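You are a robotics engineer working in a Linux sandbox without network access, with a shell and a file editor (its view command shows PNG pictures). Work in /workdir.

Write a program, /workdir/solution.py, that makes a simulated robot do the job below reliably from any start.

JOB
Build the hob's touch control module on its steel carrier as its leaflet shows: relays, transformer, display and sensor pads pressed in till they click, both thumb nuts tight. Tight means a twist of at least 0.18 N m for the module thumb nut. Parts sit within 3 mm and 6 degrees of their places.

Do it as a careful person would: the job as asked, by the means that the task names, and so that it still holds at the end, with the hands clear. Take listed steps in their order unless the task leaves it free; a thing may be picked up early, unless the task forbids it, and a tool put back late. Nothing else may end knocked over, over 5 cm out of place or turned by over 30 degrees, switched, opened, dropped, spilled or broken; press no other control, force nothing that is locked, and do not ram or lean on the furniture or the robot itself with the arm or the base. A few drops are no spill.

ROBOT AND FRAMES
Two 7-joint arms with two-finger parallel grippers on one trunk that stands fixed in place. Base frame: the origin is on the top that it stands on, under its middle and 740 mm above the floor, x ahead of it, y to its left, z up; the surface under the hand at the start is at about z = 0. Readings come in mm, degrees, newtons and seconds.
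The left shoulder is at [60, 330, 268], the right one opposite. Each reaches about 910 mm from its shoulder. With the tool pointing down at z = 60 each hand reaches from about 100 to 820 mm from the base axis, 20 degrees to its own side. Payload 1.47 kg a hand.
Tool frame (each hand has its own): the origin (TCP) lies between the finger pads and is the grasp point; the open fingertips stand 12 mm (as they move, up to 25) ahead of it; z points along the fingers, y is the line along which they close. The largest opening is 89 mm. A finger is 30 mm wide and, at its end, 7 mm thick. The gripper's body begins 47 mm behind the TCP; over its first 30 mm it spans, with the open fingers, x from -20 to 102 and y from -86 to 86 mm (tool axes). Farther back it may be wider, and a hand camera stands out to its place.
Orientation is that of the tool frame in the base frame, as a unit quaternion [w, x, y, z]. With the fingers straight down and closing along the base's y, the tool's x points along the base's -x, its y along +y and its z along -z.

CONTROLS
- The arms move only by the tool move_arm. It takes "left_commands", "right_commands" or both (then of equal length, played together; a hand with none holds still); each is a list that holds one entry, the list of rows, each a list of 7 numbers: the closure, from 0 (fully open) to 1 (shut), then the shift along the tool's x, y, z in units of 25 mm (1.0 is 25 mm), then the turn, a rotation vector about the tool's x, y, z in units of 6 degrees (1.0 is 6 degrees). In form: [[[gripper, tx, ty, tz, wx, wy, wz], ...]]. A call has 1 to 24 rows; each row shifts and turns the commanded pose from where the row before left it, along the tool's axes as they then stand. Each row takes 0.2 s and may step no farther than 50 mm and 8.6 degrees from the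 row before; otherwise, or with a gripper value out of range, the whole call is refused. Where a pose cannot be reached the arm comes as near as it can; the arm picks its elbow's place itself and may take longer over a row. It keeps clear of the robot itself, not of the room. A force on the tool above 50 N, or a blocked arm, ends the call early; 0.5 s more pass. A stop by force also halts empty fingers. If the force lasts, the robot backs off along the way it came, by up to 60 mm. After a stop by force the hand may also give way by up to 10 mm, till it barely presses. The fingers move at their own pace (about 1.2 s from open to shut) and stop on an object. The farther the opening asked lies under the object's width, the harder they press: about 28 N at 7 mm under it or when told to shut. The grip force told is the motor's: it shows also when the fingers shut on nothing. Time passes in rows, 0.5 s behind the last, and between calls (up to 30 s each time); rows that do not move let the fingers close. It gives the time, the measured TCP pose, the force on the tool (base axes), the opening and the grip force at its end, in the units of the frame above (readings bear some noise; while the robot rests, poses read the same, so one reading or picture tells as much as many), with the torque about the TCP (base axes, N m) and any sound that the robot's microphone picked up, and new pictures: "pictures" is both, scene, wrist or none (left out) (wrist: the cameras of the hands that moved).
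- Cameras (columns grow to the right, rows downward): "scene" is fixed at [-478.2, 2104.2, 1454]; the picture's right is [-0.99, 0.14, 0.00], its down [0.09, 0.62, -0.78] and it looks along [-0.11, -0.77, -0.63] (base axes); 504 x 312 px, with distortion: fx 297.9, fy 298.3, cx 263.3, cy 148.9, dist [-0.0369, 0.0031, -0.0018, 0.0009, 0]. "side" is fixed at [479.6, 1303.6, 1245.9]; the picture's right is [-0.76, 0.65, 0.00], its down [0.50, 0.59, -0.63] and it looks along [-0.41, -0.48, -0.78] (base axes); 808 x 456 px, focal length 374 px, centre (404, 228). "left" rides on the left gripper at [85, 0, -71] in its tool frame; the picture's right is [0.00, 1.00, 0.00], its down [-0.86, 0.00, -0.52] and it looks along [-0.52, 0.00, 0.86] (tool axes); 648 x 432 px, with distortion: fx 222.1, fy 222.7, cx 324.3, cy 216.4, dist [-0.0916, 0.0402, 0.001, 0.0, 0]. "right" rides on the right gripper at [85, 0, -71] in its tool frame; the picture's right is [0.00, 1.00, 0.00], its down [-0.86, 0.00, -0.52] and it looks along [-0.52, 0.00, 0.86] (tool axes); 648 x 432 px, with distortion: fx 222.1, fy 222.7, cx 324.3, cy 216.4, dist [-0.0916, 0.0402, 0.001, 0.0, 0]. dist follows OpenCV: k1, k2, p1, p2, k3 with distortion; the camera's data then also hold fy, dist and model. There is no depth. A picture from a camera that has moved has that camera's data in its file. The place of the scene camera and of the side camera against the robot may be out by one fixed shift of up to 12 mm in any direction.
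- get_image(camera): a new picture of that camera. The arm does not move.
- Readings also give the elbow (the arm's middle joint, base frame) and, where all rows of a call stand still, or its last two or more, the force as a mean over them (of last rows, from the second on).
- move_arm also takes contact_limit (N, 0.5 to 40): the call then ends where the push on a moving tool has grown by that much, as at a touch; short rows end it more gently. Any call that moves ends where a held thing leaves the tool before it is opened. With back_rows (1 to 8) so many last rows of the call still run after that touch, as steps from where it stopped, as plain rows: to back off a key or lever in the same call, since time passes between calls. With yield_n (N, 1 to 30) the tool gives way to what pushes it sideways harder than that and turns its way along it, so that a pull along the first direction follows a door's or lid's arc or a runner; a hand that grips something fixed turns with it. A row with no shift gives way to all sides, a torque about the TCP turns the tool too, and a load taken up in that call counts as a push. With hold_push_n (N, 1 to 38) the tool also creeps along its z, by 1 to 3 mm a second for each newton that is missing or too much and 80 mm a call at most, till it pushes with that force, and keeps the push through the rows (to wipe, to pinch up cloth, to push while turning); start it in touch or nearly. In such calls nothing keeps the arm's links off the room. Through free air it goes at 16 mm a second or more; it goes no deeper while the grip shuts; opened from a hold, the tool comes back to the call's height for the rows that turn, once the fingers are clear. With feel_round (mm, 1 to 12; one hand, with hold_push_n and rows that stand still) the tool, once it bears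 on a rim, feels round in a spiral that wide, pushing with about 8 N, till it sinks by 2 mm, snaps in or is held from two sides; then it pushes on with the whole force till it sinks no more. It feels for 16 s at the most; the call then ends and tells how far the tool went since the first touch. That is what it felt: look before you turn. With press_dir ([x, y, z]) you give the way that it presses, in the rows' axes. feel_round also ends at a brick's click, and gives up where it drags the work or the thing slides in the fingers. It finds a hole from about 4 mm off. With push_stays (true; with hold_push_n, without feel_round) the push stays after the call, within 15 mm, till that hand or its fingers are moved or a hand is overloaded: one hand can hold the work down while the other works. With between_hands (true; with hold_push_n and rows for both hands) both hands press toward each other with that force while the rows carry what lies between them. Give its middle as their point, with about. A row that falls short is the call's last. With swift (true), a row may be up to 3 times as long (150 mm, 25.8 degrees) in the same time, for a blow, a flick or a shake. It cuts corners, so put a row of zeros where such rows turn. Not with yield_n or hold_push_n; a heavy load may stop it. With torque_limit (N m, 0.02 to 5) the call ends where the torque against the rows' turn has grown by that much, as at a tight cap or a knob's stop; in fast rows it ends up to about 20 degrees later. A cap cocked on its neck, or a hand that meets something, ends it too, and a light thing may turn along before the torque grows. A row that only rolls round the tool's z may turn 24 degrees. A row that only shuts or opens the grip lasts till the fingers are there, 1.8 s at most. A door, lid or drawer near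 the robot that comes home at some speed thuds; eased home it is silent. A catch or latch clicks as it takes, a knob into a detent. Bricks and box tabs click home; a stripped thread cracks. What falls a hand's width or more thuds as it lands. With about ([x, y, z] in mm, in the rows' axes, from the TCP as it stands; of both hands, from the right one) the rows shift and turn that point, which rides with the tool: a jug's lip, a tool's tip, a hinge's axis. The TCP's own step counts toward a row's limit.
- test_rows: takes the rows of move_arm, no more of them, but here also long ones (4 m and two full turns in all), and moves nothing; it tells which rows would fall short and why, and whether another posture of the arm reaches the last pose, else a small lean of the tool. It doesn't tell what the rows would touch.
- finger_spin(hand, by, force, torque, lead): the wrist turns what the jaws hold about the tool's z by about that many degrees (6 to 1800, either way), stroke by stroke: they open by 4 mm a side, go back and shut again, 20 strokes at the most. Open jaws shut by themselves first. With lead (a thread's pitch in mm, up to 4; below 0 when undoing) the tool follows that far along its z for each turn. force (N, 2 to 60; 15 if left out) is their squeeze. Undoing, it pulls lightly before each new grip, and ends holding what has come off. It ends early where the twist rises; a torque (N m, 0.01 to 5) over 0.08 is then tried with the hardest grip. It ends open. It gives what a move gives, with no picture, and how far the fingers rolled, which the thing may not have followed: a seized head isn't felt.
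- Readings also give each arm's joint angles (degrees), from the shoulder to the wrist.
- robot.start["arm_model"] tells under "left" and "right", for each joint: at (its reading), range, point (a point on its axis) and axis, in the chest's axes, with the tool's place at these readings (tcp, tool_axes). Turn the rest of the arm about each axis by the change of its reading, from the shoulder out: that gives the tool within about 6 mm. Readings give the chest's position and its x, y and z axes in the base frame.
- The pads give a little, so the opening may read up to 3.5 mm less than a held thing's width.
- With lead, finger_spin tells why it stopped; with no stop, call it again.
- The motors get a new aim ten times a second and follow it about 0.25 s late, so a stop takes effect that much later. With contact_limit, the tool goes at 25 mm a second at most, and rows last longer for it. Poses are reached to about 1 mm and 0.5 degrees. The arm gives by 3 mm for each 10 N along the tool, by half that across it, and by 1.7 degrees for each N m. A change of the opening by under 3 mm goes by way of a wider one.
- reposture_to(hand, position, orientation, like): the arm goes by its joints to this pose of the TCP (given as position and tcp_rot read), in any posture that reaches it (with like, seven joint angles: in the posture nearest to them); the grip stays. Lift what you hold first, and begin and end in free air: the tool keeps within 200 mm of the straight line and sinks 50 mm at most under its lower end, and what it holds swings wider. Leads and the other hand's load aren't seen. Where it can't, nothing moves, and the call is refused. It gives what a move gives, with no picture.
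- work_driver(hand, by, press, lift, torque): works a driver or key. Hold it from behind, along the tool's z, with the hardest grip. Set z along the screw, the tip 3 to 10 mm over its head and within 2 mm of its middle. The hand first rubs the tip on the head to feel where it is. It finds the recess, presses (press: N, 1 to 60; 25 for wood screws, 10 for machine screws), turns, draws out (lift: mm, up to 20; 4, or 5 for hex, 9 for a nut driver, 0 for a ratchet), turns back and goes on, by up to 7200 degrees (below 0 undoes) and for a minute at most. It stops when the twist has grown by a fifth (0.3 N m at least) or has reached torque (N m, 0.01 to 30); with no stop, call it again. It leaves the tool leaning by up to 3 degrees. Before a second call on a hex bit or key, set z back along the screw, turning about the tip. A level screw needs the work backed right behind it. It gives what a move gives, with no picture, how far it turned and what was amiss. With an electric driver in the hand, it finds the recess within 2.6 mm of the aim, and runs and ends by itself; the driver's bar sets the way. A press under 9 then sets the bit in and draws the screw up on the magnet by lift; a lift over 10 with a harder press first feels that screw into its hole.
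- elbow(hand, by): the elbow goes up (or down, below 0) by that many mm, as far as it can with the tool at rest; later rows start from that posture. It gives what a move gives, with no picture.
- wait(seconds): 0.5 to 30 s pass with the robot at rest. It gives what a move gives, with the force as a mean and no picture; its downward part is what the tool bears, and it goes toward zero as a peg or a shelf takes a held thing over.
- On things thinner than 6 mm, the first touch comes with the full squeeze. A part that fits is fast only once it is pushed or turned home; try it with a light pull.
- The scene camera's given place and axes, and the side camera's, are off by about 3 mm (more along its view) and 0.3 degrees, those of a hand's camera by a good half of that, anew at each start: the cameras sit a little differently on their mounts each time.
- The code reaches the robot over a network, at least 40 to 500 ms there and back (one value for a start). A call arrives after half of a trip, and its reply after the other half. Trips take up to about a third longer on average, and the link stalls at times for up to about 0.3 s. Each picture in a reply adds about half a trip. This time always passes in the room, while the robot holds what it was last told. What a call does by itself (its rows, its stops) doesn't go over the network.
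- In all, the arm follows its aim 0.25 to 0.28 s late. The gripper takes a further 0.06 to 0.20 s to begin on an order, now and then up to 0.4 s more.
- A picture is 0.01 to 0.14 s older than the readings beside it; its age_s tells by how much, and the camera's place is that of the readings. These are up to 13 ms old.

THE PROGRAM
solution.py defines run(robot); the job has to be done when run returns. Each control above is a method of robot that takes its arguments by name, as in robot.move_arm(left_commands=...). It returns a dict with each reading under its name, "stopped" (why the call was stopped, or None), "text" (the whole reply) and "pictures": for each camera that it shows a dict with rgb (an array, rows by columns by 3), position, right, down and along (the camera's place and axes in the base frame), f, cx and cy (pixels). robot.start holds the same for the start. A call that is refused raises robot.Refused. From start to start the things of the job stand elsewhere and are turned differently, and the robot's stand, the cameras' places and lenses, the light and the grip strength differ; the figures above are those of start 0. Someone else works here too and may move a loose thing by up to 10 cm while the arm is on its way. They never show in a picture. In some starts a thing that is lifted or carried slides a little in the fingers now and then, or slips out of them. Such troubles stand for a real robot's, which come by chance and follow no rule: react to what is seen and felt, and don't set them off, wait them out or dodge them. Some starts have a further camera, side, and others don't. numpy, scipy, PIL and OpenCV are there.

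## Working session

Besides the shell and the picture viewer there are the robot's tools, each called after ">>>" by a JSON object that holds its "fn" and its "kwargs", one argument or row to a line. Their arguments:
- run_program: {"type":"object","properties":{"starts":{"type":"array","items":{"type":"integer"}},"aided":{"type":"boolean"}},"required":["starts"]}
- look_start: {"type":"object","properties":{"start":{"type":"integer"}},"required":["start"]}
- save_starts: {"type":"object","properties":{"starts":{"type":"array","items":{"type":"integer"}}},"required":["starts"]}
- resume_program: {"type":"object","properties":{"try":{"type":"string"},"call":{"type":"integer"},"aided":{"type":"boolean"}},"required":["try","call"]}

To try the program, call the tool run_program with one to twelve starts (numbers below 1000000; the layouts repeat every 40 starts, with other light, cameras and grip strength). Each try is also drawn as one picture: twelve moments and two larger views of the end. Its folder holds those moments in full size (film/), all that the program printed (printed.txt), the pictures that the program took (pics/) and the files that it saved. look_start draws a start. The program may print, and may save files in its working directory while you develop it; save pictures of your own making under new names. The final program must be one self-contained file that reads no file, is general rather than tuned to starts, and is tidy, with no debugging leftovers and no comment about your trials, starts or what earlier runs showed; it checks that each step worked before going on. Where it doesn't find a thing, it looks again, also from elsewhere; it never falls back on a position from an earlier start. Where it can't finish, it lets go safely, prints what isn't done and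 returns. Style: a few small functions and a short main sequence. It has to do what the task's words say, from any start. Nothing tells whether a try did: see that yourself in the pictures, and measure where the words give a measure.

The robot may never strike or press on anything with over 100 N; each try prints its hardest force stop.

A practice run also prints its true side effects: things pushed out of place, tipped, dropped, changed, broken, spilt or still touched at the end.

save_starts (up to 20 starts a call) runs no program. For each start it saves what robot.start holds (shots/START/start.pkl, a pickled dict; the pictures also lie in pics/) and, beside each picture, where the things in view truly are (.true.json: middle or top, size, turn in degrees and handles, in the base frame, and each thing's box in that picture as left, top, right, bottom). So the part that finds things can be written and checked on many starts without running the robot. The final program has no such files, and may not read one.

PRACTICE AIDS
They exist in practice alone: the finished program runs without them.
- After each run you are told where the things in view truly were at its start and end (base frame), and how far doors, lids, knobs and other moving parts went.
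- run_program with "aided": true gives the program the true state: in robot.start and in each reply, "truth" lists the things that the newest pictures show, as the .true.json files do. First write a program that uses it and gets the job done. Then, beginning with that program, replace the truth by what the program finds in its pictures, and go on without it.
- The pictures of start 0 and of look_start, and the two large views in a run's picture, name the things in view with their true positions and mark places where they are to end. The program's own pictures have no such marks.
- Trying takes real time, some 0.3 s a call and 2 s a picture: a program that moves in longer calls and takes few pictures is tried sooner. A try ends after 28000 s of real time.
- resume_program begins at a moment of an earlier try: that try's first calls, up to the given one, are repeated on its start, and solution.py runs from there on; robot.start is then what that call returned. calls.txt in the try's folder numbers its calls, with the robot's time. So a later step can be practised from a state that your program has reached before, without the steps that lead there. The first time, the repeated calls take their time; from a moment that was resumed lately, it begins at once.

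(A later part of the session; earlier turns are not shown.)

```bash
cd /workdir; cat src/h_grip.py src/i_build.py; cat dev/hooks.py dev/build.py; pkill -f 'mem.log' ; ps aux | head -20
```

```text
# ---------------------------------------------------------------- taking things up and standing them upright

OPENING = 11


def grip_pose(kind, yaw, lean=0, offset=0, depth=4):
    """The tool's pose in a part's frame. The middle of its waist lies that far aside and that deep between the fingers."""
    return pose((0, 0, np.mean(kind.waist)), pointing_down(yaw, lean)) @ pose((-offset, 0, depth - fingertip(kind.widths[yaw])))


def hover_pose(tool):
    """The pose from which the open fingers come down on both sides of a part."""
    way = UP - tool[:3, 1] * tool[2, 1]
    return pose(34 * way / norm(way)) @ tool


class Clearance:
    """Tells how well the open hand fits among the things on the table."""

    def __init__(self, cell, without):
        self.room, self.tight, self.wide = cell.room, cell.relief(2, without), cell.relief(7, without)

    def cost(self, tool, width):
        if self.tight.clearance(apply(tool, hand_points(width + OPENING, 15))) < 0:
            return np.inf
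        hand = apply(tool, hand_points(width + OPENING, 4))
        if self.tight.clearance(hand) < .5 or self.room.clearance(hand).min() < 8:
            return np.inf
        return 2.0 * (self.wide.clearance(hand) < 0)


def seat_poses(cell, kind, seat, grip, width):
    """The tool's poses that bring a part held so to its seat, each with a cost."""
    clearance = Clearance(cell, None)
    tools = [(cell.origin @ seat @ flat(0, 0, 0, turn) @ grip, 3 * (kind is RELAY and turn > 0)) for turn in kind.turns]
    return [(cost, tool) for tool, dislike in tools if (cost := clearance.cost(tool, width) + dislike) < np.inf]


def take_for_seat(cell, part, seat):
    """Takes a part that stands upright so that it can be fitted. Gives the arm, or None if there is no such grip."""
    kind, clearance, options, seating = part.kind, Clearance(cell, part), [], {}
    for (yaw, width), arm in product(kind.widths.items(), cell.arms):
        grip, key = grip_pose(kind, yaw), (arm, yaw if kind.turns is not ALL_ROUND else 0)
        cost = clearance.cost(part.pose @ grip, width) + 2 * (width != kind.widths[0])
        if cost < np.inf and key not in seating:
            seating[key] = min((extra + arm.cost(raised(tool, 60), tool)
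                                for extra, tool in seat_poses(cell, kind, seat, grip, width)), default=np.inf)
        if cost + seating.get(key, 0) < np.inf:
            cost += seating[key] + arm.cost(raised(part.pose @ grip, 80), part.pose @ grip) + arm.parked
            options.append((cost, arm, grip, width))
    for cost, arm, grip, width in sorted(options, key=lambda option: option[0])[:6]:
        if cost < np.inf and take(cell, arm, part, grip, width):
            return arm
    return None


def take(cell, arm, part, grip, width):
    """Picks a part up, after a last look at it. Tells whether the arm could get there."""
    arm.jaws(width + OPENING)
    if not arm.approach(part.pose @ grip):
        return False
    if not arm.move(hover_pose(part.pose @ grip), 25, contact_limit=10):
        raise Trouble(f"something stands in the way to the {part.kind.name}")
    yaw_slack = 0 if part.kind.turns is ALL_ROUND and tilt_of(part.pose) < 1 else 3
    part.pose, share = fit([arm.look()], part.pose, part.kind.outlines, (2, 2, 0, 0, 0, yaw_slack), blockers=cell.neighbours(part))
    if share < .35:
        raise Trouble(f"the {part.kind.name} is no longer where it was")
    tool = part.pose @ grip
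    arm.settle(hover_pose(tool))
    if not arm.move(tool @ inv(hover_pose(tool)) @ arm.aim, 5, contact_limit=5) and arm.pose[2, 3] > tool[2, 3] + 2:
        raise Trouble(f"the fingers met something at the {part.kind.name}")
    arm.jaws(0)
    if not width - 5 < arm.gap < width + 3:
        raise Trouble(f"the {part.kind.name} was missed")
    view, place = arm.look(), inv(arm.pose) @ part.pose
    place = pose((0, -apply(place, part.kind.middle)[1], 0)) @ place
    place = fit([view], view.tool @ place, part.kind.outlines, (1.5, 1.5, 0, 0, 0, yaw_slack), blockers=cell.neighbours(part))[0]
    arm.held, arm.source = Thing(part.kind, inv(view.tool) @ place), arm.pose
    cell.forget(part)
    if not (arm.move(hover_pose(arm.aim), 12) and arm.lift()):
        raise Trouble(f"the {part.kind.name} did not come up")
    return True


def let_go(arm):
    """Opens the hand, draws it up, and gives what it held."""
    thing = Thing(arm.held.kind, arm.pose @ arm.held.pose)
    arm.jaws(arm.gap + OPENING)
    arm.held = None
    arm.move(hover_pose(arm.aim), 15)
    arm.lift()
    return thing


def set_down(cell, arm, tool):
    """Lays down what the hand holds, from above that pose."""
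    if not arm.move(raised(tool, 12), 25, contact_limit=8):
        raise Trouble(f"there is no room for the {arm.held.kind.name}")
    arm.lower(15, 2)
    thing = let_go(arm)
    if thing.kind in BOARDS:
        cell.plates[thing.kind] = thing
    else:
        cell.parts.append(thing)
    return thing


def handlings(part):
    """Ways to grip a part and to lay it down nearer to upright: (cost, grip, width, the tool's pose at the origin)."""
    kind = part.kind
    waist = np.outer(np.linspace(*kind.waist, 21), UP)
    for twin, (yaw, width) in product(kind.twins[:1] if kind.mark else kind.twins, kind.widths.items()):
        frame = part.turned(twin).pose
        ahead, aside, up = spin((0, 0, -yaw)) @ frame[2, :3]
        for lean, offset, depth in product((0, -6, -12, -20, 10, 25, 45, 60), (0, -5, 5, -10, 10), (6, 4, 2.5, 0)):
            relative = (np.degrees(np.arctan2(ahead, up)) + lean + 90) % 360 - 90
            grip = grip_pose(kind, yaw, relative, offset, depth)
            across, _, along = apply(inv(grip), waist).T
            held = ((np.abs(across) < 14) & (along < fingertip(width) - 1.9)).mean() * np.ptp(kind.waist)
            for most, goal in product((60, 68, 76), (-90, 0, 90, 180, 270)):
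                release = np.clip(relative - goal, -20, most)
                rest = abs(relative - goal - release)
                if abs(aside) < .5 and held > 1.5 and rest < (14 if kind is SPACER else 24) and (most == 60 or release > most - 8):
                    tool = pose(turn=pointing_down(0, release))
                    corners = apply(tool @ inv(grip), kind.corners)
                    drop = max(0, corners[:, 2].min() - apply(tool, hand_points(width + OPENING, 100))[:, 2].min())
                    if drop < 3:
                        cost = (rest / 6 + 9 - 9 * np.cos(np.radians(goal)) + abs(lean) / 25 + 15 / held + 4 / (depth + 1) + abs(offset) / 8
                                + abs(aside) * 5 + drop)
                        yield cost, inv(part.pose) @ frame @ grip, width, pose(
                            (*-corners.mean(0)[:2], drop - corners[:, 2].min())) @ tool


def free_places(cell, arm, tool, width, without):
    """The tool's pose, taken to level places on the table with room all round; the handiest first."""
    relief, options = cell.relief(9, without), []
    spots = chart((170, cell.room.wall + 130), (cell.room.front - 70, 260), 0, 20).reshape(-1, 3)
    around = relief.under(spots[:, None] + np.vstack([drum(size, 0) for size in (0, 25, 50, 70)]))
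    spots[:, 2] = around[:, 0]
    good = (np.ptp(around, axis=1) == 0) & (around[:, 0] <= MAT_TOP)
    good &= np.min([norm(spots - each.chain.base, axis=1) for each in cell.arms], 0) > 205
    hand = apply(tool, hand_points(width + OPENING, 8))
    for spot, yaw in np.random.default_rng(0).permutation(np.array([*product(np.flatnonzero(good), ALL_ROUND)]).reshape(-1, 2)):
        frame = flat(*spots[spot], yaw)
        points = apply(frame, hand)
        if relief.clearance(points) > -.5 and cell.room.clearance(points).min() > 20:
            options.append((arm.cost(raised(frame @ tool, 95), frame @ tool), frame @ tool))
            if len(options) > 150 or sum(cost < np.inf for cost, _ in options) > 11:
                break
    return [tool for cost, tool in sorted(options, key=lambda option: option[0]) if cost < np.inf]


def stand_in_the_open(cell, part):
    """Moves a part to a free place and turns it upright, or at least nearer to it. Gives the part; None if it cannot."""
    clearance, options, tried = Clearance(cell, part), [], Counter()
    for cost, grip, width, release in sorted(handlings(part), key=lambda handling: handling[0]):
        tool = part.pose @ grip
        way = tuple(np.round(tool[:3, :3].ravel(), 2))
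        if len(options) < 8 and tried[way] < 2 and (extra := clearance.cost(tool, width)) < np.inf:
            tried[way] += 1
            options += [(cost + extra + reach / 2, arm, grip, width, release) for arm in cell.arms
                        if (reach := arm.cost(raised(tool, 90), tool)) < np.inf]
    for _, arm, grip, width, release in sorted(options, key=lambda option: option[0]):
        places = free_places(cell, arm, release, width, part)
        if places and take(cell, arm, part, grip, width):
            for tool in places:
                if arm.approach(tool):
                    return set_down(cell, arm, tool)
            raise Trouble(f"no free place for the {part.kind.name} is in reach")
    return None


# ---------------------------------------------------------------- building the module

STEPS = [(POWER_BOARD, 0, 24), *((RELAY, x, 27) for x in RELAY_PLACES), (TRANSFORMER, 60, 27),
         *((SPACER, x, 27) for x in STUDS), (TOUCH_BOARD, 0, 57), *((NUT, x, 60) for x in STUDS),
         (DISPLAY, 18, 61), *((PAD, x, 60) for x in PAD_PLACES)]
TWIST = .25


def fetch(cell, kind, seat):
    """Gets a part of that kind into a hand, upright. Gives the arm."""
    part = cell.find_board(kind) if kind in BOARDS else cell.find_part(kind)
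    for _ in range(6):
        if tilt_of(part.pose) < 1 and (arm := take_for_seat(cell, part, seat)):
            return arm
        moved = kind not in BOARDS and stand_in_the_open(cell, part)
        if not moved:
            raise Trouble(f"there is no way to grip the {kind.name}")
        part = cell.examine(moved.middle)
        if not part or part.kind is not kind:
            raise Trouble(f"the {kind.name} did not stay where it was laid")
    raise Trouble(f"the {kind.name} will not stand upright")


def check_hold(arm, view):
    """Follows the part where it has slid along the fingers, and makes sure that it is still held."""
    kind, slack = arm.held.kind, (2, 0, 2, 0, 2, 0) if arm.held.kind in BOARDS else (0, 0, 3, 0, 0, 0)
    fits = [fit([view], raised(view.tool @ arm.held.pose, -slide), kind.outlines, slack, axes=view.tool[:3, :3])
            for slide in (0, 3, 6)]
    frame, share = max(fits, key=lambda result: result[1])
    arm.held.pose = inv(view.tool) @ frame
    if share < .3 or arm.gap < 5:
        raise Trouble(f"the {kind.name} is no longer held as it was")


def line_up(cell, arm, seat):
    """Brings the held part to just above whatever takes it in. Gives the tool's pose at the seat and the height of that rim."""
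    kind = arm.held.kind
    options = [(cost + arm.cost(raised(tool, 60), tool), tool)
               for cost, tool in seat_poses(cell, kind, seat, inv(arm.held.pose), round(arm.gap))]
    tool = next((tool for cost, tool in sorted(options, key=lambda option: option[0]) if arm.approach(tool)), None)
    if tool is None:
        raise Trouble(f"the seat of the {kind.name} is out of reach")
    rim = -Relief(cell.module, 2).clearance(apply(cell.origin @ seat, skin(kind.corners * (1, 1, 0), 3)))
    seat, views = inv(cell.origin) @ tool @ arm.held.pose, []
    for height in (rim + 30, rim + 7):
        if not arm.move(raised(tool, height), 25, contact_limit=8):
            raise Trouble(f"something stands in the way of the {kind.name}")
        views.append(arm.look())
        check_hold(arm, views[-1])
        if kind not in BOARDS and not cell.align(views, [Thing(kind, view.tool @ arm.held.pose) for view in views]):
            raise Trouble("the module is not where it was")
        tool = cell.origin @ seat @ inv(arm.held.pose)
    arm.settle(raised(tool, rim + 4))
    return tool, rim


def push_home(arm, tool, rim):
    """Lowers the part into its seat, feels for the way in where it sticks, and presses it till it clicks or bears."""
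    def short():
        return arm.pose[2, 3] - tool[2, 3]

    kind, arm.clicked = arm.held.kind, False
    arm.lower(short() + 2, 3)
    if short() > rim - 1.5 and kind is not PAD and not arm.clicked:
        arm.press(10 if kind in CLICKING else 6, feel_round=4)
    if kind in CLICKING:
        for force in (6, 9, 12, 16, 22):
            if not arm.clicked and (short() < 2 or force < 12):
                arm.press(force)
        return arm.clicked
    for limit in (5, 8, 12):
        if short() > (7.5 if kind is NUT else .5) and short() < rim - 1.5:
            arm.lower(short() + 2, limit)
    return short() < (9 if kind is NUT else 2)


def tighten(cell, arm, tool):
    """Spins the nut down till it is tight. Tells whether it is, and on the board."""
    for _ in range(8):
        cell.reply = cell.robot.finger_spin(hand=arm.name, by=1800, force=15, torque=TWIST, lead=1)
        arm.aim, arm.grip = arm.pose, 1 - arm.gap / WIDEST
        if cell.reply["stopped"]:
            return "torque asked for" in cell.reply["stopped"] and arm.pose[2, 3] < tool[2, 3] + 2.5
    return False


def install(cell, kind, seat):
    if kind in BOARDS and not cell.align(cell.look_round(cell.module[0].middle)):
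        raise Trouble("the module is not where it was")
    arm = fetch(cell, kind, seat)
    tool, rim = line_up(cell, arm, seat)
    if not push_home(arm, tool, rim):
        raise Trouble(f"the {kind.name} did not go in")
    if kind is NUT and not tighten(cell, arm, tool):
        raise Lost("a thumb nut does not run down tight")
    let_go(arm)
    cell.fitted.append((kind, seat))


def clear_hands(cell):
    """Lays what a hand still holds back where it was taken, and raises the hands."""
    for arm in cell.arms:
        if arm.held and arm.gap < 5:
            arm.held = None
        if not arm.held and not arm.parked:
            arm.jaws(arm.gap + 4)
        arm.lift()
        if arm.held and arm.approach(arm.source):
            set_down(cell, arm, arm.source)


def install_with_care(cell, kind, seat):
    for attempt in range(6):
        try:
            clear_hands(cell)
            if attempt or RACK not in cell.plates:
                cell.survey()
            return install(cell, kind, seat)
        except (Trouble, cell.robot.Refused) as trouble:
            print(f"Trying again: {trouble}.")
    raise Lost(f"the {kind.name} could not be fitted")


def run(robot):
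    cell = Cell(robot)
    try:
        for kind, x, z in STEPS:
            install_with_care(cell, kind, flat(x, 0, z))
    except Lost as reason:
        print(f"Giving up: {reason}. Not fitted:", ", ".join(kind.name for kind, _, _ in STEPS[len(cell.fitted) - 1:]))
    with suppress(Trouble, robot.Refused):
        clear_hands(cell)
        for arm in cell.arms:
            arm.park()
# ================= DEV HOOKS (not part of the final program)
import pickle, time, os, traceback, json, functools
np.set_printoptions(precision=1, suppress=True, linewidth=200)
_log = open('log.txt', 'w', buffering=1); _S = dict(n=0, t=0, truth={}, cell=None, depth=0, views=[], t0=time.time())
def LOG(*a): print(f"{_S['n']:4d} {_S['t']:6.1f}", ' ' * _S['depth'], *a, file=_log)
def desc(T): return np.r_[T[:3, 3], tilt_of(T), yaw_of(T)].round(1)
def _near(kind, p):
    T = [t for t in _S['truth'].get('things', []) if kind is None or kind.name.split()[-1] in t['name']]
    if not T: return 'no truth'
    t = min(T, key=lambda t: norm(np.subtract(t['centre'], p)))
    return f"TRUE {t['name']} {t['centre']} tilt {t['tilt']} yaw {t['yaw']} off {norm(np.subtract(t['centre'], p)[:2]):.1f}"
def _fmt(x):
    if isinstance(x, Thing): return f"{x.kind.name} {x.middle.round(1)} tilt {tilt_of(x.pose):.0f} yaw {yaw_of(x.pose):.1f} | {_near(None if x.kind.name == 'something' else x.kind, x.middle)}"
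    if isinstance(x, Kind): return x.name
    if isinstance(x, Arm): return x.name
    if isinstance(x, (Cell, View)): return ''
    if isinstance(x, np.ndarray): return str(desc(x) if x.shape == (4, 4) else x.round(1))
    if isinstance(x, (tuple, list)): return '(' + ', '.join(_fmt(y) for y in x[:4]) + ')' if x and not isinstance(x[0], View) else f'{len(x)} views'
    return f'{x:.2f}' if isinstance(x, float) else str(x)
class _Proxy:
    def __init__(s, r): s.r = r; s.start = r.start; s.Refused = r.Refused
    def __getattr__(s, name):
        def call(**k):
            try: r = getattr(s.r, name)(**k)
            except s.r.Refused as e:
                a = next((a for a in _S['cell'].arms if a.name == k.get('hand')), None)
                LOG('refused', name, str(e)[:60], *((a.name, 'from', a.joints.round(), 'to', np.round(k['like']), np.round(k['position']), np.ravel(a.clearance(np.array([k['like']]), a.other.joints)).round()) if 'like' in k else ())); raise
            _S['n'] += 1; _S['t'] = r.get('t', _S['t'])
            if r.get('pictures') and 'truth' in r: _S['truth']['things'] = r['truth']
            h = k.get('hand') or ('left' if 'left_commands' in k else 'right')
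            if name == 'test_rows':
                if 'every row is in reach' not in r['text']: LOG('test_rows', r['text'][:200])
                return r
            extra = [l[:130] for l in r['text'].split('\n') if not l.startswith(('t:', 'left_', 'right_', 'chest', 'left joints', 'right joints'))]
            opts = {a: b for a, b in k.items() if a in ('contact_limit', 'hold_push_n', 'feel_round', 'by', 'yield_n')}
            if extra or 'hold_push_n' in k: LOG('.', name, h, opts, r[h + '_position'], 'F', r[h + '_wrist_force'], 'T', r[h + '_torque'], 'gap', r[h + '_finger_gap'], extra)
            return r
        return call
def _wrap(owner, name, enter=False, show=True):
    f = getattr(owner, name) if owner else globals()[name]
    @functools.wraps(f)
    def g(*a, **k):
        if enter: LOG('>', name, *map(_fmt, a))
        _S['depth'] += 1; c0 = time.process_time()
        try: r = f(*a, **k)
        except (Trouble, Lost) as e: _S['depth'] -= 1; LOG('!', name, e); raise
        _S['depth'] -= 1
        if show: LOG('<', name, _fmt(r), f'cpu {time.process_time() - c0:.1f}')
        return r
    setattr(owner, name, g) if owner else globals().__setitem__(name, g)
for _n in ('install', 'take', 'set_down', 'stand_in_the_open', 'push_home', 'tighten'): _wrap(None, _n, True)
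for _n in ('sharpen', 'line_up', 'take_for_seat', 'find_plate'): _wrap(None, _n)
for _n in ('examine',): _wrap(Cell, _n, True)
_wrap(Cell, 'find_board')
_fit = fit
def fit(views, frame, solids, *a, **k):
    r = _fit(views, frame, solids, *a, **k); who = traceback.extract_stack(limit=2)[0].name
    _S['shares'] = _S.get('shares', [])[-5:] + [round(float(r[1]), 2)]
    if who not in ('sharpen', 'find_plate', '<listcomp>', 'check_hold'):
        LOG('fit', who, 'views', [v.id for v in views], desc(r[0]), 'moved', (r[0] - frame)[:3, 3].round(2).tolist(), f'{yaw_of(r[0] @ inv(frame)):.1f} share {r[1]:.2f}')
    return r
_check_hold = check_hold
def check_hold(arm, view):
    LOG('held', _fmt(Thing(arm.held.kind, view.tool @ arm.held.pose)), 'gap', arm.gap); p = arm.held.pose
    try: _check_hold(arm, view)
    finally: LOG('slid', (arm.held.pose - p)[:3, 3].round(1), 'shares', _S['shares'][-3:])
_let_go = let_go
def let_go(arm):
    r = _let_go(arm); arm.look(); LOG('let_go', _fmt(r)); return r
_view = Arm.view
def _v(self):
    v = _view(self); v.id = _S['n']; _S['cell'] = self.cell
    pickle.dump(dict(id=v.id, hand=self.name, tool=v.tool, gap=v.gap, mount=self.mount.copy(), matrix=v.matrix, distortion=v.distortion, truth=self.cell.reply.get('truth'),
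                     held=self.held and (self.held.kind.name, self.held.pose), origin=getattr(self.cell, 'origin', None), fitted=len(getattr(self.cell, 'fitted', ()))), _vf); _vf.flush()
    return v
_vf = open('views.pk', 'wb'); Arm.view = _v
_survey = Cell.survey
def _sv(self):
    LOG('> survey'); _S['depth'] += 1
    try: _survey(self)
    finally: _S['depth'] -= 1
    LOG('< survey', self.room, desc(self.origin), [a.mount.round(2).tolist() for a in self.arms], [(p.kind.name, *p.middle.round().astype(int).tolist()) for p in self.parts])
Cell.survey = _sv
_way = Cell.which_way_up
def _w(self, part, views):
    r = _way(self, part, views); LOG('marks', [None if (m := marked(views, part.turned(t))) is None else round(float(m), 2) for t in part.kind.twins], 'views', [v.id for v in views]); return r
Cell.which_way_up = _w
KINDS = {k.name: k for k in list(globals().values()) if isinstance(k, Kind)}
_care = install_with_care
def install_with_care(cell, kind, seat):
    _care(cell, kind, seat); step = len(cell.fitted) - 1
    LOG('=== DONE', step, kind.name, f"real {time.time() - _S['t0']:.0f} cpu {time.process_time():.0f}")
    pickle.dump(dict(n=_S['n'], room=(cell.room.wall, cell.room.front), origin=cell.origin, fitted=[(k.name, s) for k, s in cell.fitted], start=_S['start'],
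                     plates=[(p.kind.name, p.pose) for p in cell.plates.values()], parts=[(p.kind.name, p.pose) for p in cell.parts if p.kind.name in KINDS],
                     arms=[(a.mount, a.offsets, a.grip) for a in cell.arms]), open(f'state{step}.pk', 'wb'))
    if step == _CFG.get('stop'): raise Lost('dev stop')
_CFG = json.load(open('/workdir/dev/cfg.json')); _run = run; _init = Cell.__init__
def _resume(self, robot):
    d = pickle.load(open(_CFG['state'], 'rb')); robot.start.update(d['start']); _S['n'] = d['n']
    self.robot, self.reply = robot, robot.start; self.arms = [Arm(self, n) for n in ('left', 'right')]; self.room = Room(*d['room'])
    self.fixtures = [Thing(POLE, pose()), *(Thing(COLUMN, pose(arm.chain.base)) for arm in self.arms)]; self.leans = cycle((20, 30, 12)); _S['cell'] = self
    self.origin, self.fitted = d['origin'], [(KINDS[k], s) for k, s in d['fitted']]
    self.plates = {KINDS[k]: Thing(KINDS[k], p) for k, p in d['plates']}; self.parts = [Thing(KINDS[k], p) for k, p in d['parts']]
    for a, (m, o, g) in zip(self.arms, d['arms']): a.mount[:] = m; a.offsets = o; a.grip = g
    global install_with_care
    todo, skip = install_with_care, [len(self.fitted) - 1]
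    def install_with_care(*a):
        skip[0] -= 1
        if skip[0] < 0: todo(*a)
def run(robot):
    robot = _Proxy(robot)
    if _CFG.get('state'): Cell.__init__ = _resume; _S['start'] = pickle.load(open(_CFG['state'], 'rb'))['start']
    else: _S['start'] = {k: robot.start[k] for k in ('arm_model', 'chest position')}
    try: _run(robot)
    except Exception: traceback.print_exc(file=_log); raise
    finally: LOG('END', f"real {time.time() - _S['t0']:.0f} cpu {time.process_time():.0f}")
"""python dev/build.py [dev]: writes solution.py from src (with dev: plus logging hooks)"""
import glob,sys
src='\n\n\n'.join(open(f).read().strip('\n') for f in sorted(glob.glob('/workdir/src/[a-z]_*.py')))+'\n'
if 'dev' in sys.argv: src+='\n\n'+open('/workdir/dev/hooks.py').read()
open('/workdir/solution.py','w').write(src); print(len(src.split('\n')),'lines')
USER       PID %CPU %MEM    VSZ   RSS TTY      STAT START   TIME COMMAND
root         1  0.4  0.3  67604 12880 ?        S<Ll 15:52   1:25 /process_api --firecracker-init --addr 0.0.0.0:2024 --max-ws-buffer-size 32768 --block-local-connections --log-vsock-port 5002 --control-vsock-port 5001 --listen-vsock-port 2024 --tcp-readiness-only --auth-required
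root         2  0.0  0.0      0     0 ?        S    15:52   0:00 [kthreadd]
root         3  0.0  0.0      0     0 ?        S    15:52   0:00 [pool_workqueue_release]
root         4  0.0  0.0      0     0 ?        I<   15:52   0:00 [kworker/R-rcu_gp]
root         5  0.0  0.0      0     0 ?        I<   15:52   0:00 [kworker/R-sync_wq]
root         6  0.0  0.0      0     0 ?        I<   15:52   0:00 [kworker/R-kvfree_rcu_reclaim]
root         7  0.0  0.0      0     0 ?        I<   15:52   0:00 [kworker/R-slub_flushwq]
root         8  0.0  0.0      0     0 ?        I<   15:52   0:00 [kworker/R-netns]
root        10  0.0  0.0      0     0 ?        I<   15:52   0:00 [kworker/0:0H-events_highpri]
root        13  0.0  0.0      0     0 ?        I<   15:52   0:00 [kworker/R-mm_percpu_wq]
root        14  0.0  0.0      0     0 ?        S    15:52   0:00 [ksoftirqd/0]
root        15  0.0  0.0      0     0 ?        I    15:52   0:01 [rcu_preempt]
root        16  0.0  0.0      0     0 ?        S    15:52   0:00 [rcu_exp_par_gp_kthread_worker/0]
root        17  0.0  0.0      0     0 ?        S    15:52   0:00 [rcu_exp_gp_kthread_worker]
root        18  0.0  0.0      0     0 ?        S    15:52   0:00 [migration/0]
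root        19  0.0  0.0      0     0 ?        I<   15:52   0:00 [kworker/R-vmap_drain]
root        20  0.0  0.0      0     0 ?        I<   15:52   0:00 [kworker/R-vmap_drain_helpers]
root        21  0.0  0.0      0     0 ?        S    15:52   0:00 [cpuhp/0]
root        22  0.0  0.0      0     0 ?        S    15:52   0:00 [cpuhp/1]
```

```bash
cd /workdir; cat > /tmp/ref.py <<'E'
import re,glob,numpy as np,collections
np.set_printoptions(linewidth=200,suppress=True,precision=0)
rows=[]
for f in sorted(glob.glob('runs/030_start*/log.txt')):
    for l in open(f):
        if 'refused reposture_to' in l:
            m=re.findall(r'\[([^\]]*)\]',l)
            a=[np.array(x.split(),float) for x in m]
            rows.append((f.split('/')[1],l.split()[0],'left' if ' left from' in l else 'right',a[0],a[1],a[2],a[3], l[l.index('reposture_to'):][:72]))
print(len(rows), collections.Counter(r[-1] for r in rows))
seen=collections.Counter()
for r in rows:
    k=(r[0],r[2],tuple(np.round(r[4]/25)),tuple(np.round(r[3]/25)))
    seen[k]+=1
print(len(seen))
j6t=np.array([r[4][5] for r in rows]); j6f=np.array([r[3][5] for r in rows])
print('target |j6|<30',(abs(j6t)<30).mean(),'sign change',(j6t*j6f<0).mean(), 'either',((abs(j6t)<30)|(j6t*j6f<0)).mean())
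done=set()
for r in rows:
    if abs(r[4][5])>=30:
        k=(r[0],r[2],tuple(np.round(r[4]/25)),tuple(np.round(r[3]/25)))
        if k not in done:
            done.add(k); 
            if len(done)<45: print(r[0][4:],r[1],r[2],r[3],r[4],r[5],r[6],seen[k])
print(len(done))
E
python /tmp/ref.py; grep -h "refused" runs/030_start0/log.txt | head -2
```

```text
1233 Counter({'reposture_to it found no way there; nothing moved right from [ 14. -24. ': 192, 'reposture_to it found no way there; nothing moved right from [ 14. -25. ': 96, 'reposture_to it found no way there; nothing moved right from [  8. -24. ': 95, 'reposture_to it found no way there; nothing moved right from [  79.   15': 86, 'reposture_to it found no way there; nothing moved right from [   5.  -69': 76, 'reposture_to it found no way there; nothing moved right from [ -2. -23. ': 24, 'reposture_to it found no way there; nothing moved right from [  6. -36. ': 20, 'reposture_to it found no way there; nothing moved left from [ 74. -35. -': 18, 'reposture_to it found no way there; nothing moved left from [ 73. -35. -': 18, 'reposture_to it found no way there; nothing moved right from [  96.   28': 16, 'reposture_to it found no way there; nothing moved right from [ 103.   28': 16, 'reposture_to it found no way there; nothing moved right from [ 21. -43. ': 12, 'reposture_to it found no way there; nothing moved right from [ -81.  -28': 11, 'reposture_to it found no way there; nothing moved right from [ 92.  24. ': 11, 'reposture_to it found no way there; nothing moved left from [ 68. -34. -': 10, 'reposture_to it found no way there; nothing moved right from [  38.  -46': 10, 'reposture_to it found no way there; nothing moved left from [ 78. -25. -': 8, 'reposture_to it found no way there; nothing moved left from [ 82.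 -30. -': 8, 'reposture_to it found no way there; nothing moved right from [  84.   43': 8, 'reposture_to it found no way there; nothing moved right from [ 14. -44. ': 8, 'reposture_to it found no way there; nothing moved right from [ 11. -41. ': 8, 'reposture_to it found no way there; nothing moved right from [ 14. -33. ': 8, 'reposture_to it found no way there; nothing moved right from [ 14. -38. ': 8, 'reposture_to it found no way there; nothing moved right from [ 12. -37. ': 8, 'reposture_to it found no way there; nothing moved right from [  19.  -42': 8, 'reposture_to it found no way there; nothing moved right from [-12. -26. ': 7, 'reposture_to it found no way there; nothing moved right from [ 67.   6. ': 7, 'reposture_to it found no way there; nothing moved right from [  19.  -41': 7, 'reposture_to it found no way there; nothing moved left from [ 79. -25. -': 6, 'reposture_to it found no way there; nothing moved left from [ 68. -22. -': 6, 'reposture_to it found no way there; nothing moved right from [  2. -39. ': 6, 'reposture_to it found no way there; nothing moved right from [  0. -38. ': 6, 'reposture_to it found no way there; nothing moved left from [ 76. -36. -': 6, 'reposture_to it found no way there; nothing moved right from [ 17. -37. ': 6, 'reposture_to it found no way there; nothing moved right from [  37.  -46': 6, 'reposture_to it found no way there; nothing moved right from [  38.  -45': 6, 'reposture_to it found no way there; nothing moved left from [ 73. -18. -': 5, 'reposture_to it found no way there; nothing moved left from [ 74. -19. -': 5, 'reposture_to it found no way there; nothing moved right from [-79. -29. ': 5, 'reposture_to it found no way there; nothing moved right from [ 102.   28': 5, 'reposture_to it found no way there; nothing moved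 right from [ 13. -45. ': 5, 'reposture_to it found no way there; nothing moved right from [  8. -41. ': 5, 'reposture_to it found no way there; nothing moved right from [ 23. -50. ': 5, 'reposture_to it found no way there; nothing moved right from [  15.  -38': 5, 'reposture_to it found no way there; nothing moved left from [ 78. -26. -': 4, 'reposture_to it found no way there; nothing moved left from [ 82. -29. -': 4, 'reposture_to it found no way there; nothing moved left from [ 38.  46.  ': 4, 'reposture_to it found no way there; nothing moved right from [  -3.   38': 4, 'reposture_to it found no way there; nothing moved right from [   6.  -32': 4, 'reposture_to it found no way there; nothing moved right from [ 12. -33. ': 4, 'reposture_to it found no way there; nothing moved right from [ 32. -33. ': 4, 'reposture_to it found no way there; nothing moved right from [  9. -37. ': 4, 'reposture_to it found no way there; nothing moved right from [ -48.  -30': 4, 'reposture_to it found no way there; nothing moved right from [  5. -33. ': 4, 'reposture_to it found no way there; nothing moved right from [-36. -29. ': 4, 'reposture_to it found no way there; nothing moved right from [  7. -36. ': 4, 'reposture_to it found no way there; nothing moved right from [  6. -33. ': 4, 'reposture_to it found no way there; nothing moved right from [ 31. -61. ': 4, 'reposture_to it found no way there; nothing moved right from [ 21. -42. ': 4, 'reposture_to it found no way there; nothing moved right from [ 16. -36. ': 4, 'reposture_to it found no way there; nothing moved right from [  23.  -43': 4, 'reposture_to it found no way there; nothing moved right from [ 13. -38. ': 4, 'reposture_to it found no way there; nothing moved right from [ 20. -42. ': 4, 'reposture_to it found no way there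; nothing moved left from [ 61.  28.  ': 3, 'reposture_to it found no way there; nothing moved right from [  4. -40. ': 3, 'reposture_to it found no way there; nothing moved right from [  1. -39. ': 3, 'reposture_to it found no way there; nothing moved right from [  76.   44': 3, 'reposture_to it found no way there; nothing moved right from [  7. -42. ': 3, 'reposture_to it found no way there; nothing moved right from [  58.   32': 3, 'reposture_to it found no way there; nothing moved right from [ 19. -52. ': 3, 'reposture_to it found no way there; nothing moved right from [ 20. -50. ': 3, 'reposture_to it found no way there; nothing moved right from [-16. -23. ': 3, 'reposture_to it found no way there; nothing moved right from [ 33. -55. ': 3, 'reposture_to it found no way there; nothing moved right from [ 40. -61. ': 3, 'reposture_to it found no way there; nothing moved right from [ 28. -54. ': 3, 'reposture_to it found no way there; nothing moved right from [ 10. -37. ': 3, 'reposture_to it found no way there; nothing moved right from [ 31. -33. ': 3, 'reposture_to it found no way there; nothing moved right from [  1. -38. ': 3, 'reposture_to it found no way there; nothing moved right from [  1. -35. ': 3, 'reposture_to it found no way there; nothing moved right from [ 36. -44. ': 3, 'reposture_to it found no way there; nothing moved right from [  5. -39. ': 3, 'reposture_to it found no way there; nothing moved left from [ 78. -24. -': 2, 'reposture_to it found no way there; nothing moved left from [ 52.  28.  ': 2, 'reposture_to it found no way there; nothing moved left from [ 51.  39.  ': 2, 'reposture_to it found no way there; nothing moved right from [  39.  -46': 2, 'reposture_to it found no way there; nothing moved right from [ 11. -37. ': 2, 'reposture_to it found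 no way there; nothing moved right from [ 44. -19. ': 2, 'reposture_to it found no way there; nothing moved right from [ 18. -35. ': 2, 'reposture_to it found no way there; nothing moved right from [-38. -42. ': 2, 'reposture_to it found no way there; nothing moved right from [ -52.  -38': 2, 'reposture_to it found no way there; nothing moved right from [  36.   14': 2, 'reposture_to it found no way there; nothing moved right from [ 28. -25. ': 2, 'reposture_to it found no way there; nothing moved right from [-36. -30. ': 2, 'reposture_to it found no way there; nothing moved right from [-16. -24. ': 2, 'reposture_to it found no way there; nothing moved right from [ 21. -55. ': 2, 'reposture_to it found no way there; nothing moved right from [ -3. -38. ': 2, 'reposture_to it found no way there; nothing moved right from [  91.   41': 2, 'reposture_to it found no way there; nothing moved right from [  84.   44': 2, 'reposture_to it found no way there; nothing moved right from [  44.   22': 2, 'reposture_to it found no way there; nothing moved right from [ -17.   -8': 2, 'reposture_to it found no way there; nothing moved right from [ 43. -19. ': 2, 'reposture_to it found no way there; nothing moved right from [  2. -40. ': 2, 'reposture_to it found no way there; nothing moved right from [-38. -41. ': 2, 'reposture_to it found no way there; nothing moved right from [  90.   21': 2, 'reposture_to it found no way there; nothing moved right from [ 34. -61. ': 2, 'reposture_to it found no way there; nothing moved right from [ 17. -35. ': 2, 'reposture_to it found no way there; nothing moved right from [ 29. -25. ': 2, 'reposture_to it found no way there; nothing moved right from [ 11. -31. ': 2, 'reposture_to it found no way there; nothing moved right from [-12. -27. ': 2, 'reposture_to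 it found no way there; nothing moved right from [ 13. -44. ': 2, 'reposture_to it found no way there; nothing moved right from [  81.   46': 2, 'reposture_to it found no way there; nothing moved right from [ 24. -18. ': 2, 'reposture_to it found no way there; nothing moved right from [ 17. -31. ': 2, 'reposture_to it found no way there; nothing moved right from [  90.   38': 2, 'reposture_to it found no way there; nothing moved right from [ 17. -50. ': 2, 'reposture_to it found no way there; nothing moved right from [  79.   42': 2, 'reposture_to it found no way there; nothing moved right from [ 17. -30. ': 2, 'reposture_to it found no way there; nothing moved right from [  92.   42': 2, 'reposture_to it found no way there; nothing moved left from [ 69. -34. -': 2, 'reposture_to it found no way there; nothing moved left from [ 76. -35. -': 2, 'reposture_to it found no way there; nothing moved left from [ 60.  52.  ': 2, 'reposture_to it found no way there; nothing moved right from [ 18. -42. ': 2, 'reposture_to it found no way there; nothing moved right from [ 11. -40. ': 2, 'reposture_to it found no way there; nothing moved right from [  23.  -42': 2, 'reposture_to it found no way there; nothing moved right from [-20. -36. ': 2, 'reposture_to it found no way there; nothing moved right from [ -42.  -32': 2, 'reposture_to it found no way there; nothing moved left from [ 27.  29.  ': 2, 'reposture_to it found no way there; nothing moved left from [ 47.  48.  ': 2, 'reposture_to it found no way there; nothing moved right from [ 28. -51. ': 2, 'reposture_to it found no way there; nothing moved right from [ 24. -27. ': 2, 'reposture_to it found no way there; nothing moved right from [ 25. -32. ': 2, 'reposture_to it found no way there; nothing moved left from [  18.   32.':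 2, 'reposture_to it found no way there; nothing moved left from [  38.   33.': 2, 'reposture_to it found no way there; nothing moved left from [ 39.  17.  ': 2, 'reposture_to it found no way there; nothing moved left from [ 53.  37.  ': 1, 'reposture_to it found no way there; nothing moved left from [  44.   47.': 1, 'reposture_to it found no way there; nothing moved left from [  40.   52.': 1, 'reposture_to it found no way there; nothing moved left from [ 37.  23.  ': 1, 'reposture_to it found no way there; nothing moved left from [ 47.  35.  ': 1, 'reposture_to it found no way there; nothing moved left from [ 49.  38.  ': 1, 'reposture_to it found no way there; nothing moved left from [ 41.  42.  ': 1, 'reposture_to it found no way there; nothing moved right from [  35.    8': 1, 'reposture_to it found no way there; nothing moved right from [ 74.  -2. ': 1, 'reposture_to it found no way there; nothing moved right from [  26.  -42': 1, 'reposture_to it found no way there; nothing moved right from [-10. -47. ': 1, 'reposture_to it found no way there; nothing moved right from [ -8. -48. ': 1, 'reposture_to it found no way there; nothing moved right from [ -6. -31. ': 1, 'reposture_to it found no way there; nothing moved right from [ -44.  -46': 1, 'reposture_to it found no way there; nothing moved right from [ -55.  -37': 1, 'reposture_to it found no way there; nothing moved right from [-30. -37. ': 1, 'reposture_to it found no way there; nothing moved right from [ -45.  -34': 1, 'reposture_to it found no way there; nothing moved right from [-18. -30. ': 1, 'reposture_to it found no way there; nothing moved right from [-13. -30. ': 1, 'reposture_to it found no way there; nothing moved right from [  50.  -41': 1, 'reposture_to it found no way there; nothing moved right from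 [  29.  -46': 1, 'reposture_to it found no way there; nothing moved right from [  80.   38': 1, 'reposture_to it found no way there; nothing moved right from [ 11. -30. ': 1, 'reposture_to it found no way there; nothing moved right from [ 107.   38': 1, 'reposture_to it found no way there; nothing moved right from [ 107.   37': 1, 'reposture_to it found no way there; nothing moved right from [ 19. -53. ': 1, 'reposture_to it found no way there; nothing moved right from [ 20. -49. ': 1, 'reposture_to it found no way there; nothing moved right from [ -0. -40. ': 1, 'reposture_to it found no way there; nothing moved right from [ -4. -38. ': 1, 'reposture_to it found no way there; nothing moved right from [ -0. -39. ': 1, 'reposture_to it found no way there; nothing moved right from [  6. -40. ': 1, 'reposture_to it found no way there; nothing moved right from [  97.   39': 1, 'reposture_to it found no way there; nothing moved right from [  33.   28': 1, 'reposture_to it found no way there; nothing moved right from [  62.   36': 1, 'reposture_to it found no way there; nothing moved right from [ -47.  -30': 1, 'reposture_to it found no way there; nothing moved right from [ 34. -62. ': 1, 'reposture_to it found no way there; nothing moved right from [  80.   37': 1, 'reposture_to it found no way there; nothing moved right from [ 31. -34. ': 1, 'reposture_to it found no way there; nothing moved right from [ -53.  -38': 1, 'reposture_to it found no way there; nothing moved right from [ 10. -31. ': 1, 'reposture_to it found no way there; nothing moved right from [ 74.   2. ': 1, 'reposture_to it found no way there; nothing moved right from [  79.   38': 1, 'reposture_to it found no way there; nothing moved right from [  7. -41. ': 1, 'reposture_to it found no way there; nothing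 moved right from [ -52.  -37': 1, 'reposture_to it found no way there; nothing moved right from [  37.   14': 1, 'reposture_to it found no way there; nothing moved right from [ 72.   4. ': 1, 'reposture_to it found no way there; nothing moved right from [  89.   22': 1, 'reposture_to it found no way there; nothing moved right from [  87.   44': 1, 'reposture_to it found no way there; nothing moved right from [  88.   44': 1, 'reposture_to it found no way there; nothing moved right from [  91.   32': 1, 'reposture_to it found no way there; nothing moved right from [  83.   43': 1, 'reposture_to it found no way there; nothing moved right from [  44.   20': 1, 'reposture_to it found no way there; nothing moved right from [ -18.   -9': 1, 'reposture_to it found no way there; nothing moved right from [ -48.  -29': 1, 'reposture_to it found no way there; nothing moved right from [ 45. -80. ': 1, 'reposture_to it found no way there; nothing moved right from [ 13. -35. ': 1, 'reposture_to it found no way there; nothing moved right from [  3. -35. ': 1, 'reposture_to it found no way there; nothing moved right from [  82.   36': 1, 'reposture_to it found no way there; nothing moved right from [  87.   41': 1, 'reposture_to it found no way there; nothing moved right from [  4. -33. ': 1, 'reposture_to it found no way there; nothing moved right from [  5. -37. ': 1, 'reposture_to it found no way there; nothing moved right from [  97.   40': 1, 'reposture_to it found no way there; nothing moved right from [-17. -24. ': 1, 'reposture_to it found no way there; nothing moved right from [  4. -41. ': 1, 'reposture_to it found no way there; nothing moved right from [  38.   14': 1, 'reposture_to it found no way there; nothing moved right from [  59.   32': 1, 'reposture_to it found no way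 there; nothing moved right from [ 77.   3. ': 1, 'reposture_to it found no way there; nothing moved right from [ 62.  24. ': 1, 'reposture_to it found no way there; nothing moved left from [ -88.  -10.': 1, 'reposture_to it found no way there; nothing moved left from [ 57.  36.  ': 1, 'reposture_to it found no way there; nothing moved left from [ 65.  58.  ': 1, 'reposture_to it found no way there; nothing moved left from [ 72.  72.  ': 1, 'reposture_to it found no way there; nothing moved right from [ 11. -39. ': 1, 'reposture_to it found no way there; nothing moved right from [ 23. -43. ': 1, 'reposture_to it found no way there; nothing moved right from [ 26. -39. ': 1, 'reposture_to it found no way there; nothing moved right from [ 25. -42. ': 1, 'reposture_to it found no way there; nothing moved right from [ 12. -40. ': 1, 'reposture_to it found no way there; nothing moved right from [-19. -30. ': 1, 'reposture_to it found no way there; nothing moved right from [ -36.  -29': 1, 'reposture_to it found no way there; nothing moved right from [  36.  -22': 1, 'reposture_to it found no way there; nothing moved right from [  31.  -32': 1, 'reposture_to it found no way there; nothing moved right from [  15.  -37': 1, 'reposture_to it found no way there; nothing moved right from [-20. -30. ': 1, 'reposture_to it found no way there; nothing moved right from [ -37.  -29': 1, 'reposture_to it found no way there; nothing moved right from [  18.  -42': 1, 'reposture_to it found no way there; nothing moved right from [-21. -36. ': 1, 'reposture_to it found no way there; nothing moved right from [  34.  -22': 1, 'reposture_to it found no way there; nothing moved right from [  30.  -32': 1, 'reposture_to it found no way there; nothing moved left from [ 59.  54.  ': 1, 'reposture_to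 it found no way there; nothing moved left from [ 68.  66.  ': 1, 'reposture_to it found no way there; nothing moved left from [ 74.  74.  ': 1, 'reposture_to it found no way there; nothing moved right from [ 22. -64. ': 1, 'reposture_to it found no way there; nothing moved right from [ 16. -44. ': 1, 'reposture_to it found no way there; nothing moved right from [ 16. -45. ': 1, 'reposture_to it found no way there; nothing moved right from [ 21. -46. ': 1, 'reposture_to it found no way there; nothing moved right from [ 110.   28': 1, 'reposture_to it found no way there; nothing moved right from [ 112.   34': 1, 'reposture_to it found no way there; nothing moved right from [ -44.  -32': 1, 'reposture_to it found no way there; nothing moved right from [ 42. -49. ': 1, 'reposture_to it found no way there; nothing moved right from [ 39. -46. ': 1, 'reposture_to it found no way there; nothing moved right from [ 56.  30. ': 1, 'reposture_to it found no way there; nothing moved left from [   5.   21.': 1, 'reposture_to it found no way there; nothing moved left from [  32.   30.': 1, 'reposture_to it found no way there; nothing moved left from [ 30.   7.  ': 1, 'reposture_to it found no way there; nothing moved left from [ 53.  19.  ': 1})
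558
target |j6|<30 0.5936739659367397 sign change 0.5336577453365775 either 0.6017842660178426
start13 252 left [ 61.  28.  16.  84. -11.  62. -80.] [  64.   37.   20.   86.  -14.   59. -123.] [ 178. -279.  110.] [53. 10.] 1
start13 252 left [ 61.  28.  16.  84. -11.  62. -80.] [  62.   33.   18.   85.  -12.   60. -103.] [ 217. -281.  161.] [62. 21.] 1
start13 252 left [ 61.  28.  16.  84. -11.  62. -80.] [  47.   45.   45.   85.  -33.   64. -112.] [ 178. -279.  110.] [110.  10.] 1
start13 253 left [ 53.  37.  31.  85. -23.  63. -97.] [  47.   45.   45.   85.  -33.   64. -112.] [ 178. -279.  110.] [110.  10.] 1
start13 254 left [  44.   47.   49.   84.  -38.   68. -100.] [  36.   57.   66.   83.  -53.   74. -103.] [ 178. -279.  110.] [166.  10.] 2
start13 256 left [ 37.  23.  37.  90. -20.  85. -56.] [ 63.  33.  20.  94.  -2.  51. 111.] [ 138. -278.  112.] [51. 15.] 1
start13 257 left [ 52.  28.  26.  92. -10.  67.  32.] [ 63.  33.  20.  94.  -2.  51. 111.] [ 138. -278.  112.] [51. 15.] 1
start13 257 left [ 52.  28.  26.  92. -10.  67.  32.] [ 43.  42.  46.  93. -24.  54. 125.] [ 138. -278.  112.] [113.  15.] 1
start13 258 left [ 47.  35.  37.  92. -17.  60.  81.] [ 43.  42.  46.  93. -24.  54. 125.] [ 138. -278.  112.] [113.  15.] 1
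start13 259 left [ 38.  46.  54.  87. -33.  63. 108.] [ 29.  65.  77.  90. -58.  70. 141.] [ 138. -278.  112.] [172.  15.] 1
start13 259 left [ 38.  46.  54.  87. -33.  63. 108.] [ 33.  56.  66.  88. -46.  67. 125.] [ 153. -276.  111.] [169.  25.] 1
start13 259 left [ 38.  46.  54.  87. -33.  63. 108.] [ 52.  38.  35.  91. -20.  56. 123.] [ 150. -274.  110.] [82. 17.] 1
start13 260 left [ 51.  39.  34.  90. -17.  55. 128.] [ 67.  32.  16.  97.  -3.  45. 142.] [ 146. -286.  112.] [41.  6.] 1
start13 260 left [ 51.  39.  34.  90. -17.  55. 128.] [ 45.  40.  44.  96. -27.  49. 157.] [ 146. -286.  112.] [105.   6.] 1
start13 261 left [ 49.  38.  37.  92. -20.  51. 142.] [ 45.  40.  44.  96. -27.  49. 157.] [ 146. -286.  112.] [105.   6.] 1
start13 262 left [ 41.  42.  48.  90. -30.  52. 153.] [ 32.  53.  65.  94. -49.  58. 168.] [ 146. -286.  112.] [163.   6.] 2
start13 467 right [  35.    8.  -50.  101. -124.  -64.  -61.] [  96.   30. -128.  152. -149.  -52.  -47.] [ 256. -379.  133.] [26. 45.] 1
start13 553 right [ 92.  24. -54. 113. -98.  -4. -36.] [ 52.  24.  17. 103.  -8.  54. -17.] [279. 188. 134.] [165. 152.] 1
start13 553 right [ 92.  24. -54. 113. -98.  -4. -36.] [106.  31. -46. 102.  26.  58. -40.] [279. 188. 134.] [ 69. 152.] 1
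start13 553 right [ 92.  24. -54. 113. -98.  -4. -36.] [ 84.  25. -20. 102.  10.  56. 151.] [279. 189. 134.] [113. 151.] 1
start13 553 right [ 92.  24. -54. 113. -98.  -4. -36.] [107.  32. -48. 101.  27.  59. 139.] [279. 189. 134.] [ 64. 151.] 1
start13 553 right [ 92.  24. -54. 113. -98.  -4. -36.] [ 62.  24.   6. 102.  -3.  55. 159.] [279. 189. 134.] [150. 151.] 1
start13 639 right [  96.   28.  -82.  126. -116.  -28.  -20.] [ 72.  24. -13. 107. -31.  35. 117.] [409. 181. 142.] [137. 203.] 1
start18 583 right [  -3.   38.   95.  138.  -47.   56. -146.] [ 26.  15.  59. 102. -27.  59. -94.] [202. 226. 275.] [105.  71.] 4
start2 254 right [  26.  -42.  -54.  162.  144.  -62. -145.] [-10. -38. -27. 154. 164. -51.  32.] [ 192. -458.  174.] [135.  16.] 1
start2 266 right [-10. -47. -18. 171.  70.   7. -60.] [ -5. -46. -32. 169. 153. -56. -95.] [ 112. -428.  123.] [141.   8.] 1
start2 267 right [ -8. -48. -24. 166. 107. -24. -74.] [ -5. -46. -32. 169. 153. -56. -95.] [ 112. -428.  123.] [141.   8.] 1
start2 280 right [   5.  -69.  -29.  158.  119.  -14. -104.] [ 98.   7. -77. 133.  77.  34.  54.] [519. -78. 176.] [ 60. 224.] 3
start2 280 right [   5.  -69.  -29.  158.  119.  -14. -104.] [ 97.  10. -78. 138.  67.  31.  70.] [ 504. -133.  130.] [ 54. 211.] 1
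start2 1440 right [   6.  -32.  -48.  159.  161.  -51. -113.] [  9. -32. -43. 160. 160. -50. -80.] [ 161. -421.  116.] [130.  14.] 1
start2 1440 right [   6.  -32.  -48.  159.  161.  -51. -113.] [ 11. -33. -41. 161. 158. -48. -59.] [ 173. -421.  114.] [134.  16.] 1
start2 1440 right [   6.  -32.  -48.  159.  161.  -51. -113.] [ 22. -39. -47. 162. 151. -52. -48.] [ 168. -417.  114.] [121.  12.] 2
start2 1445 right [ -44.  -46.   16.  160. -106.  -48.  -70.] [ -63.  -27.   20.  163. -167.  -44.  -55.] [ 174. -406.  110.] [126.  11.] 1
start2 1446 right [ -55.  -37.   16.  160. -136.  -45.  -61.] [ -63.  -27.   20.  163. -167.  -44.  -55.] [ 174. -406.  110.] [126.  11.] 1
start2 1452 right [  6. -36. -32. 158. 154. -35.  62.] [ 15. -34. -29. 165. 158. -47. -24.] [ 171. -395.  110.] [167.   7.] 2
start2 1452 right [  6. -36. -32. 158. 154. -35.  62.] [ 11. -35. -31. 162. 156. -42.  17.] [ 216. -422.  121.] [157.  19.] 2
start2 1452 right [  6. -36. -32. 158. 154. -35.  62.] [ 36. -45. -41. 168. 146. -54.  -4.] [ 171. -395.  110.] [109.   7.] 2
start2 1452 right [  6. -36. -32. 158. 154. -35.  62.] [ 22. -41. -37. 163. 150. -45.  28.] [ 215. -415.  122.] [143.  14.] 2
start2 1454 right [-30. -37.   8. 163. -40. -28. -30.] [ -63.  -31.   22.  165. -165.  -45.  -85.] [ 171. -395.  110.] [112.   7.] 1
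start2 1455 right [ -45.  -34.   13.  164. -106.  -36.  -59.] [ -63.  -31.   22.  165. -165.  -45.  -85.] [ 171. -395.  110.] [112.   7.] 1
start2 1457 right [-18. -30.   5. 162.  71. -41. -47.] [ -9. -29. -14. 164. 170. -44. -44.] [ 171. -395.  110.] [162.   7.] 1
start2 1458 right [-13. -30.  -6. 163. 123. -43. -45.] [ -9. -29. -14. 164. 170. -44. -44.] [ 171. -395.  110.] [162.   7.] 1
start2 1462 right [  50.  -41.  -55.  162.  144.  -62. -152.] [  29.  -51.  -38.  169.  146.  -60. -135.] [ 152. -406.  123.] [118.  17.] 1
start2 1463 right [  39.  -46.  -46.  165.  145.  -61. -143.] [  29.  -51.  -38.  169.  146.  -60. -135.] [ 152. -406.  123.] [118.  17.] 1
261
  93  174.8    refused reposture_to it found no way there; nothing moved left from [ 79. -25. -85. 138. 147. -50. -71.] to [ 65. -19. -53. 140.  90. -15. -35.] [558. 342. 240.] [ 98. 161.]
  93  174.8    refused reposture_to it found no way there; nothing moved left from [ 79. -25. -85. 138. 147. -50. -71.] to [ 58. -18. -45. 137.  79.  -8. -28.] [591. 315. 297.] [100. 184.]
```

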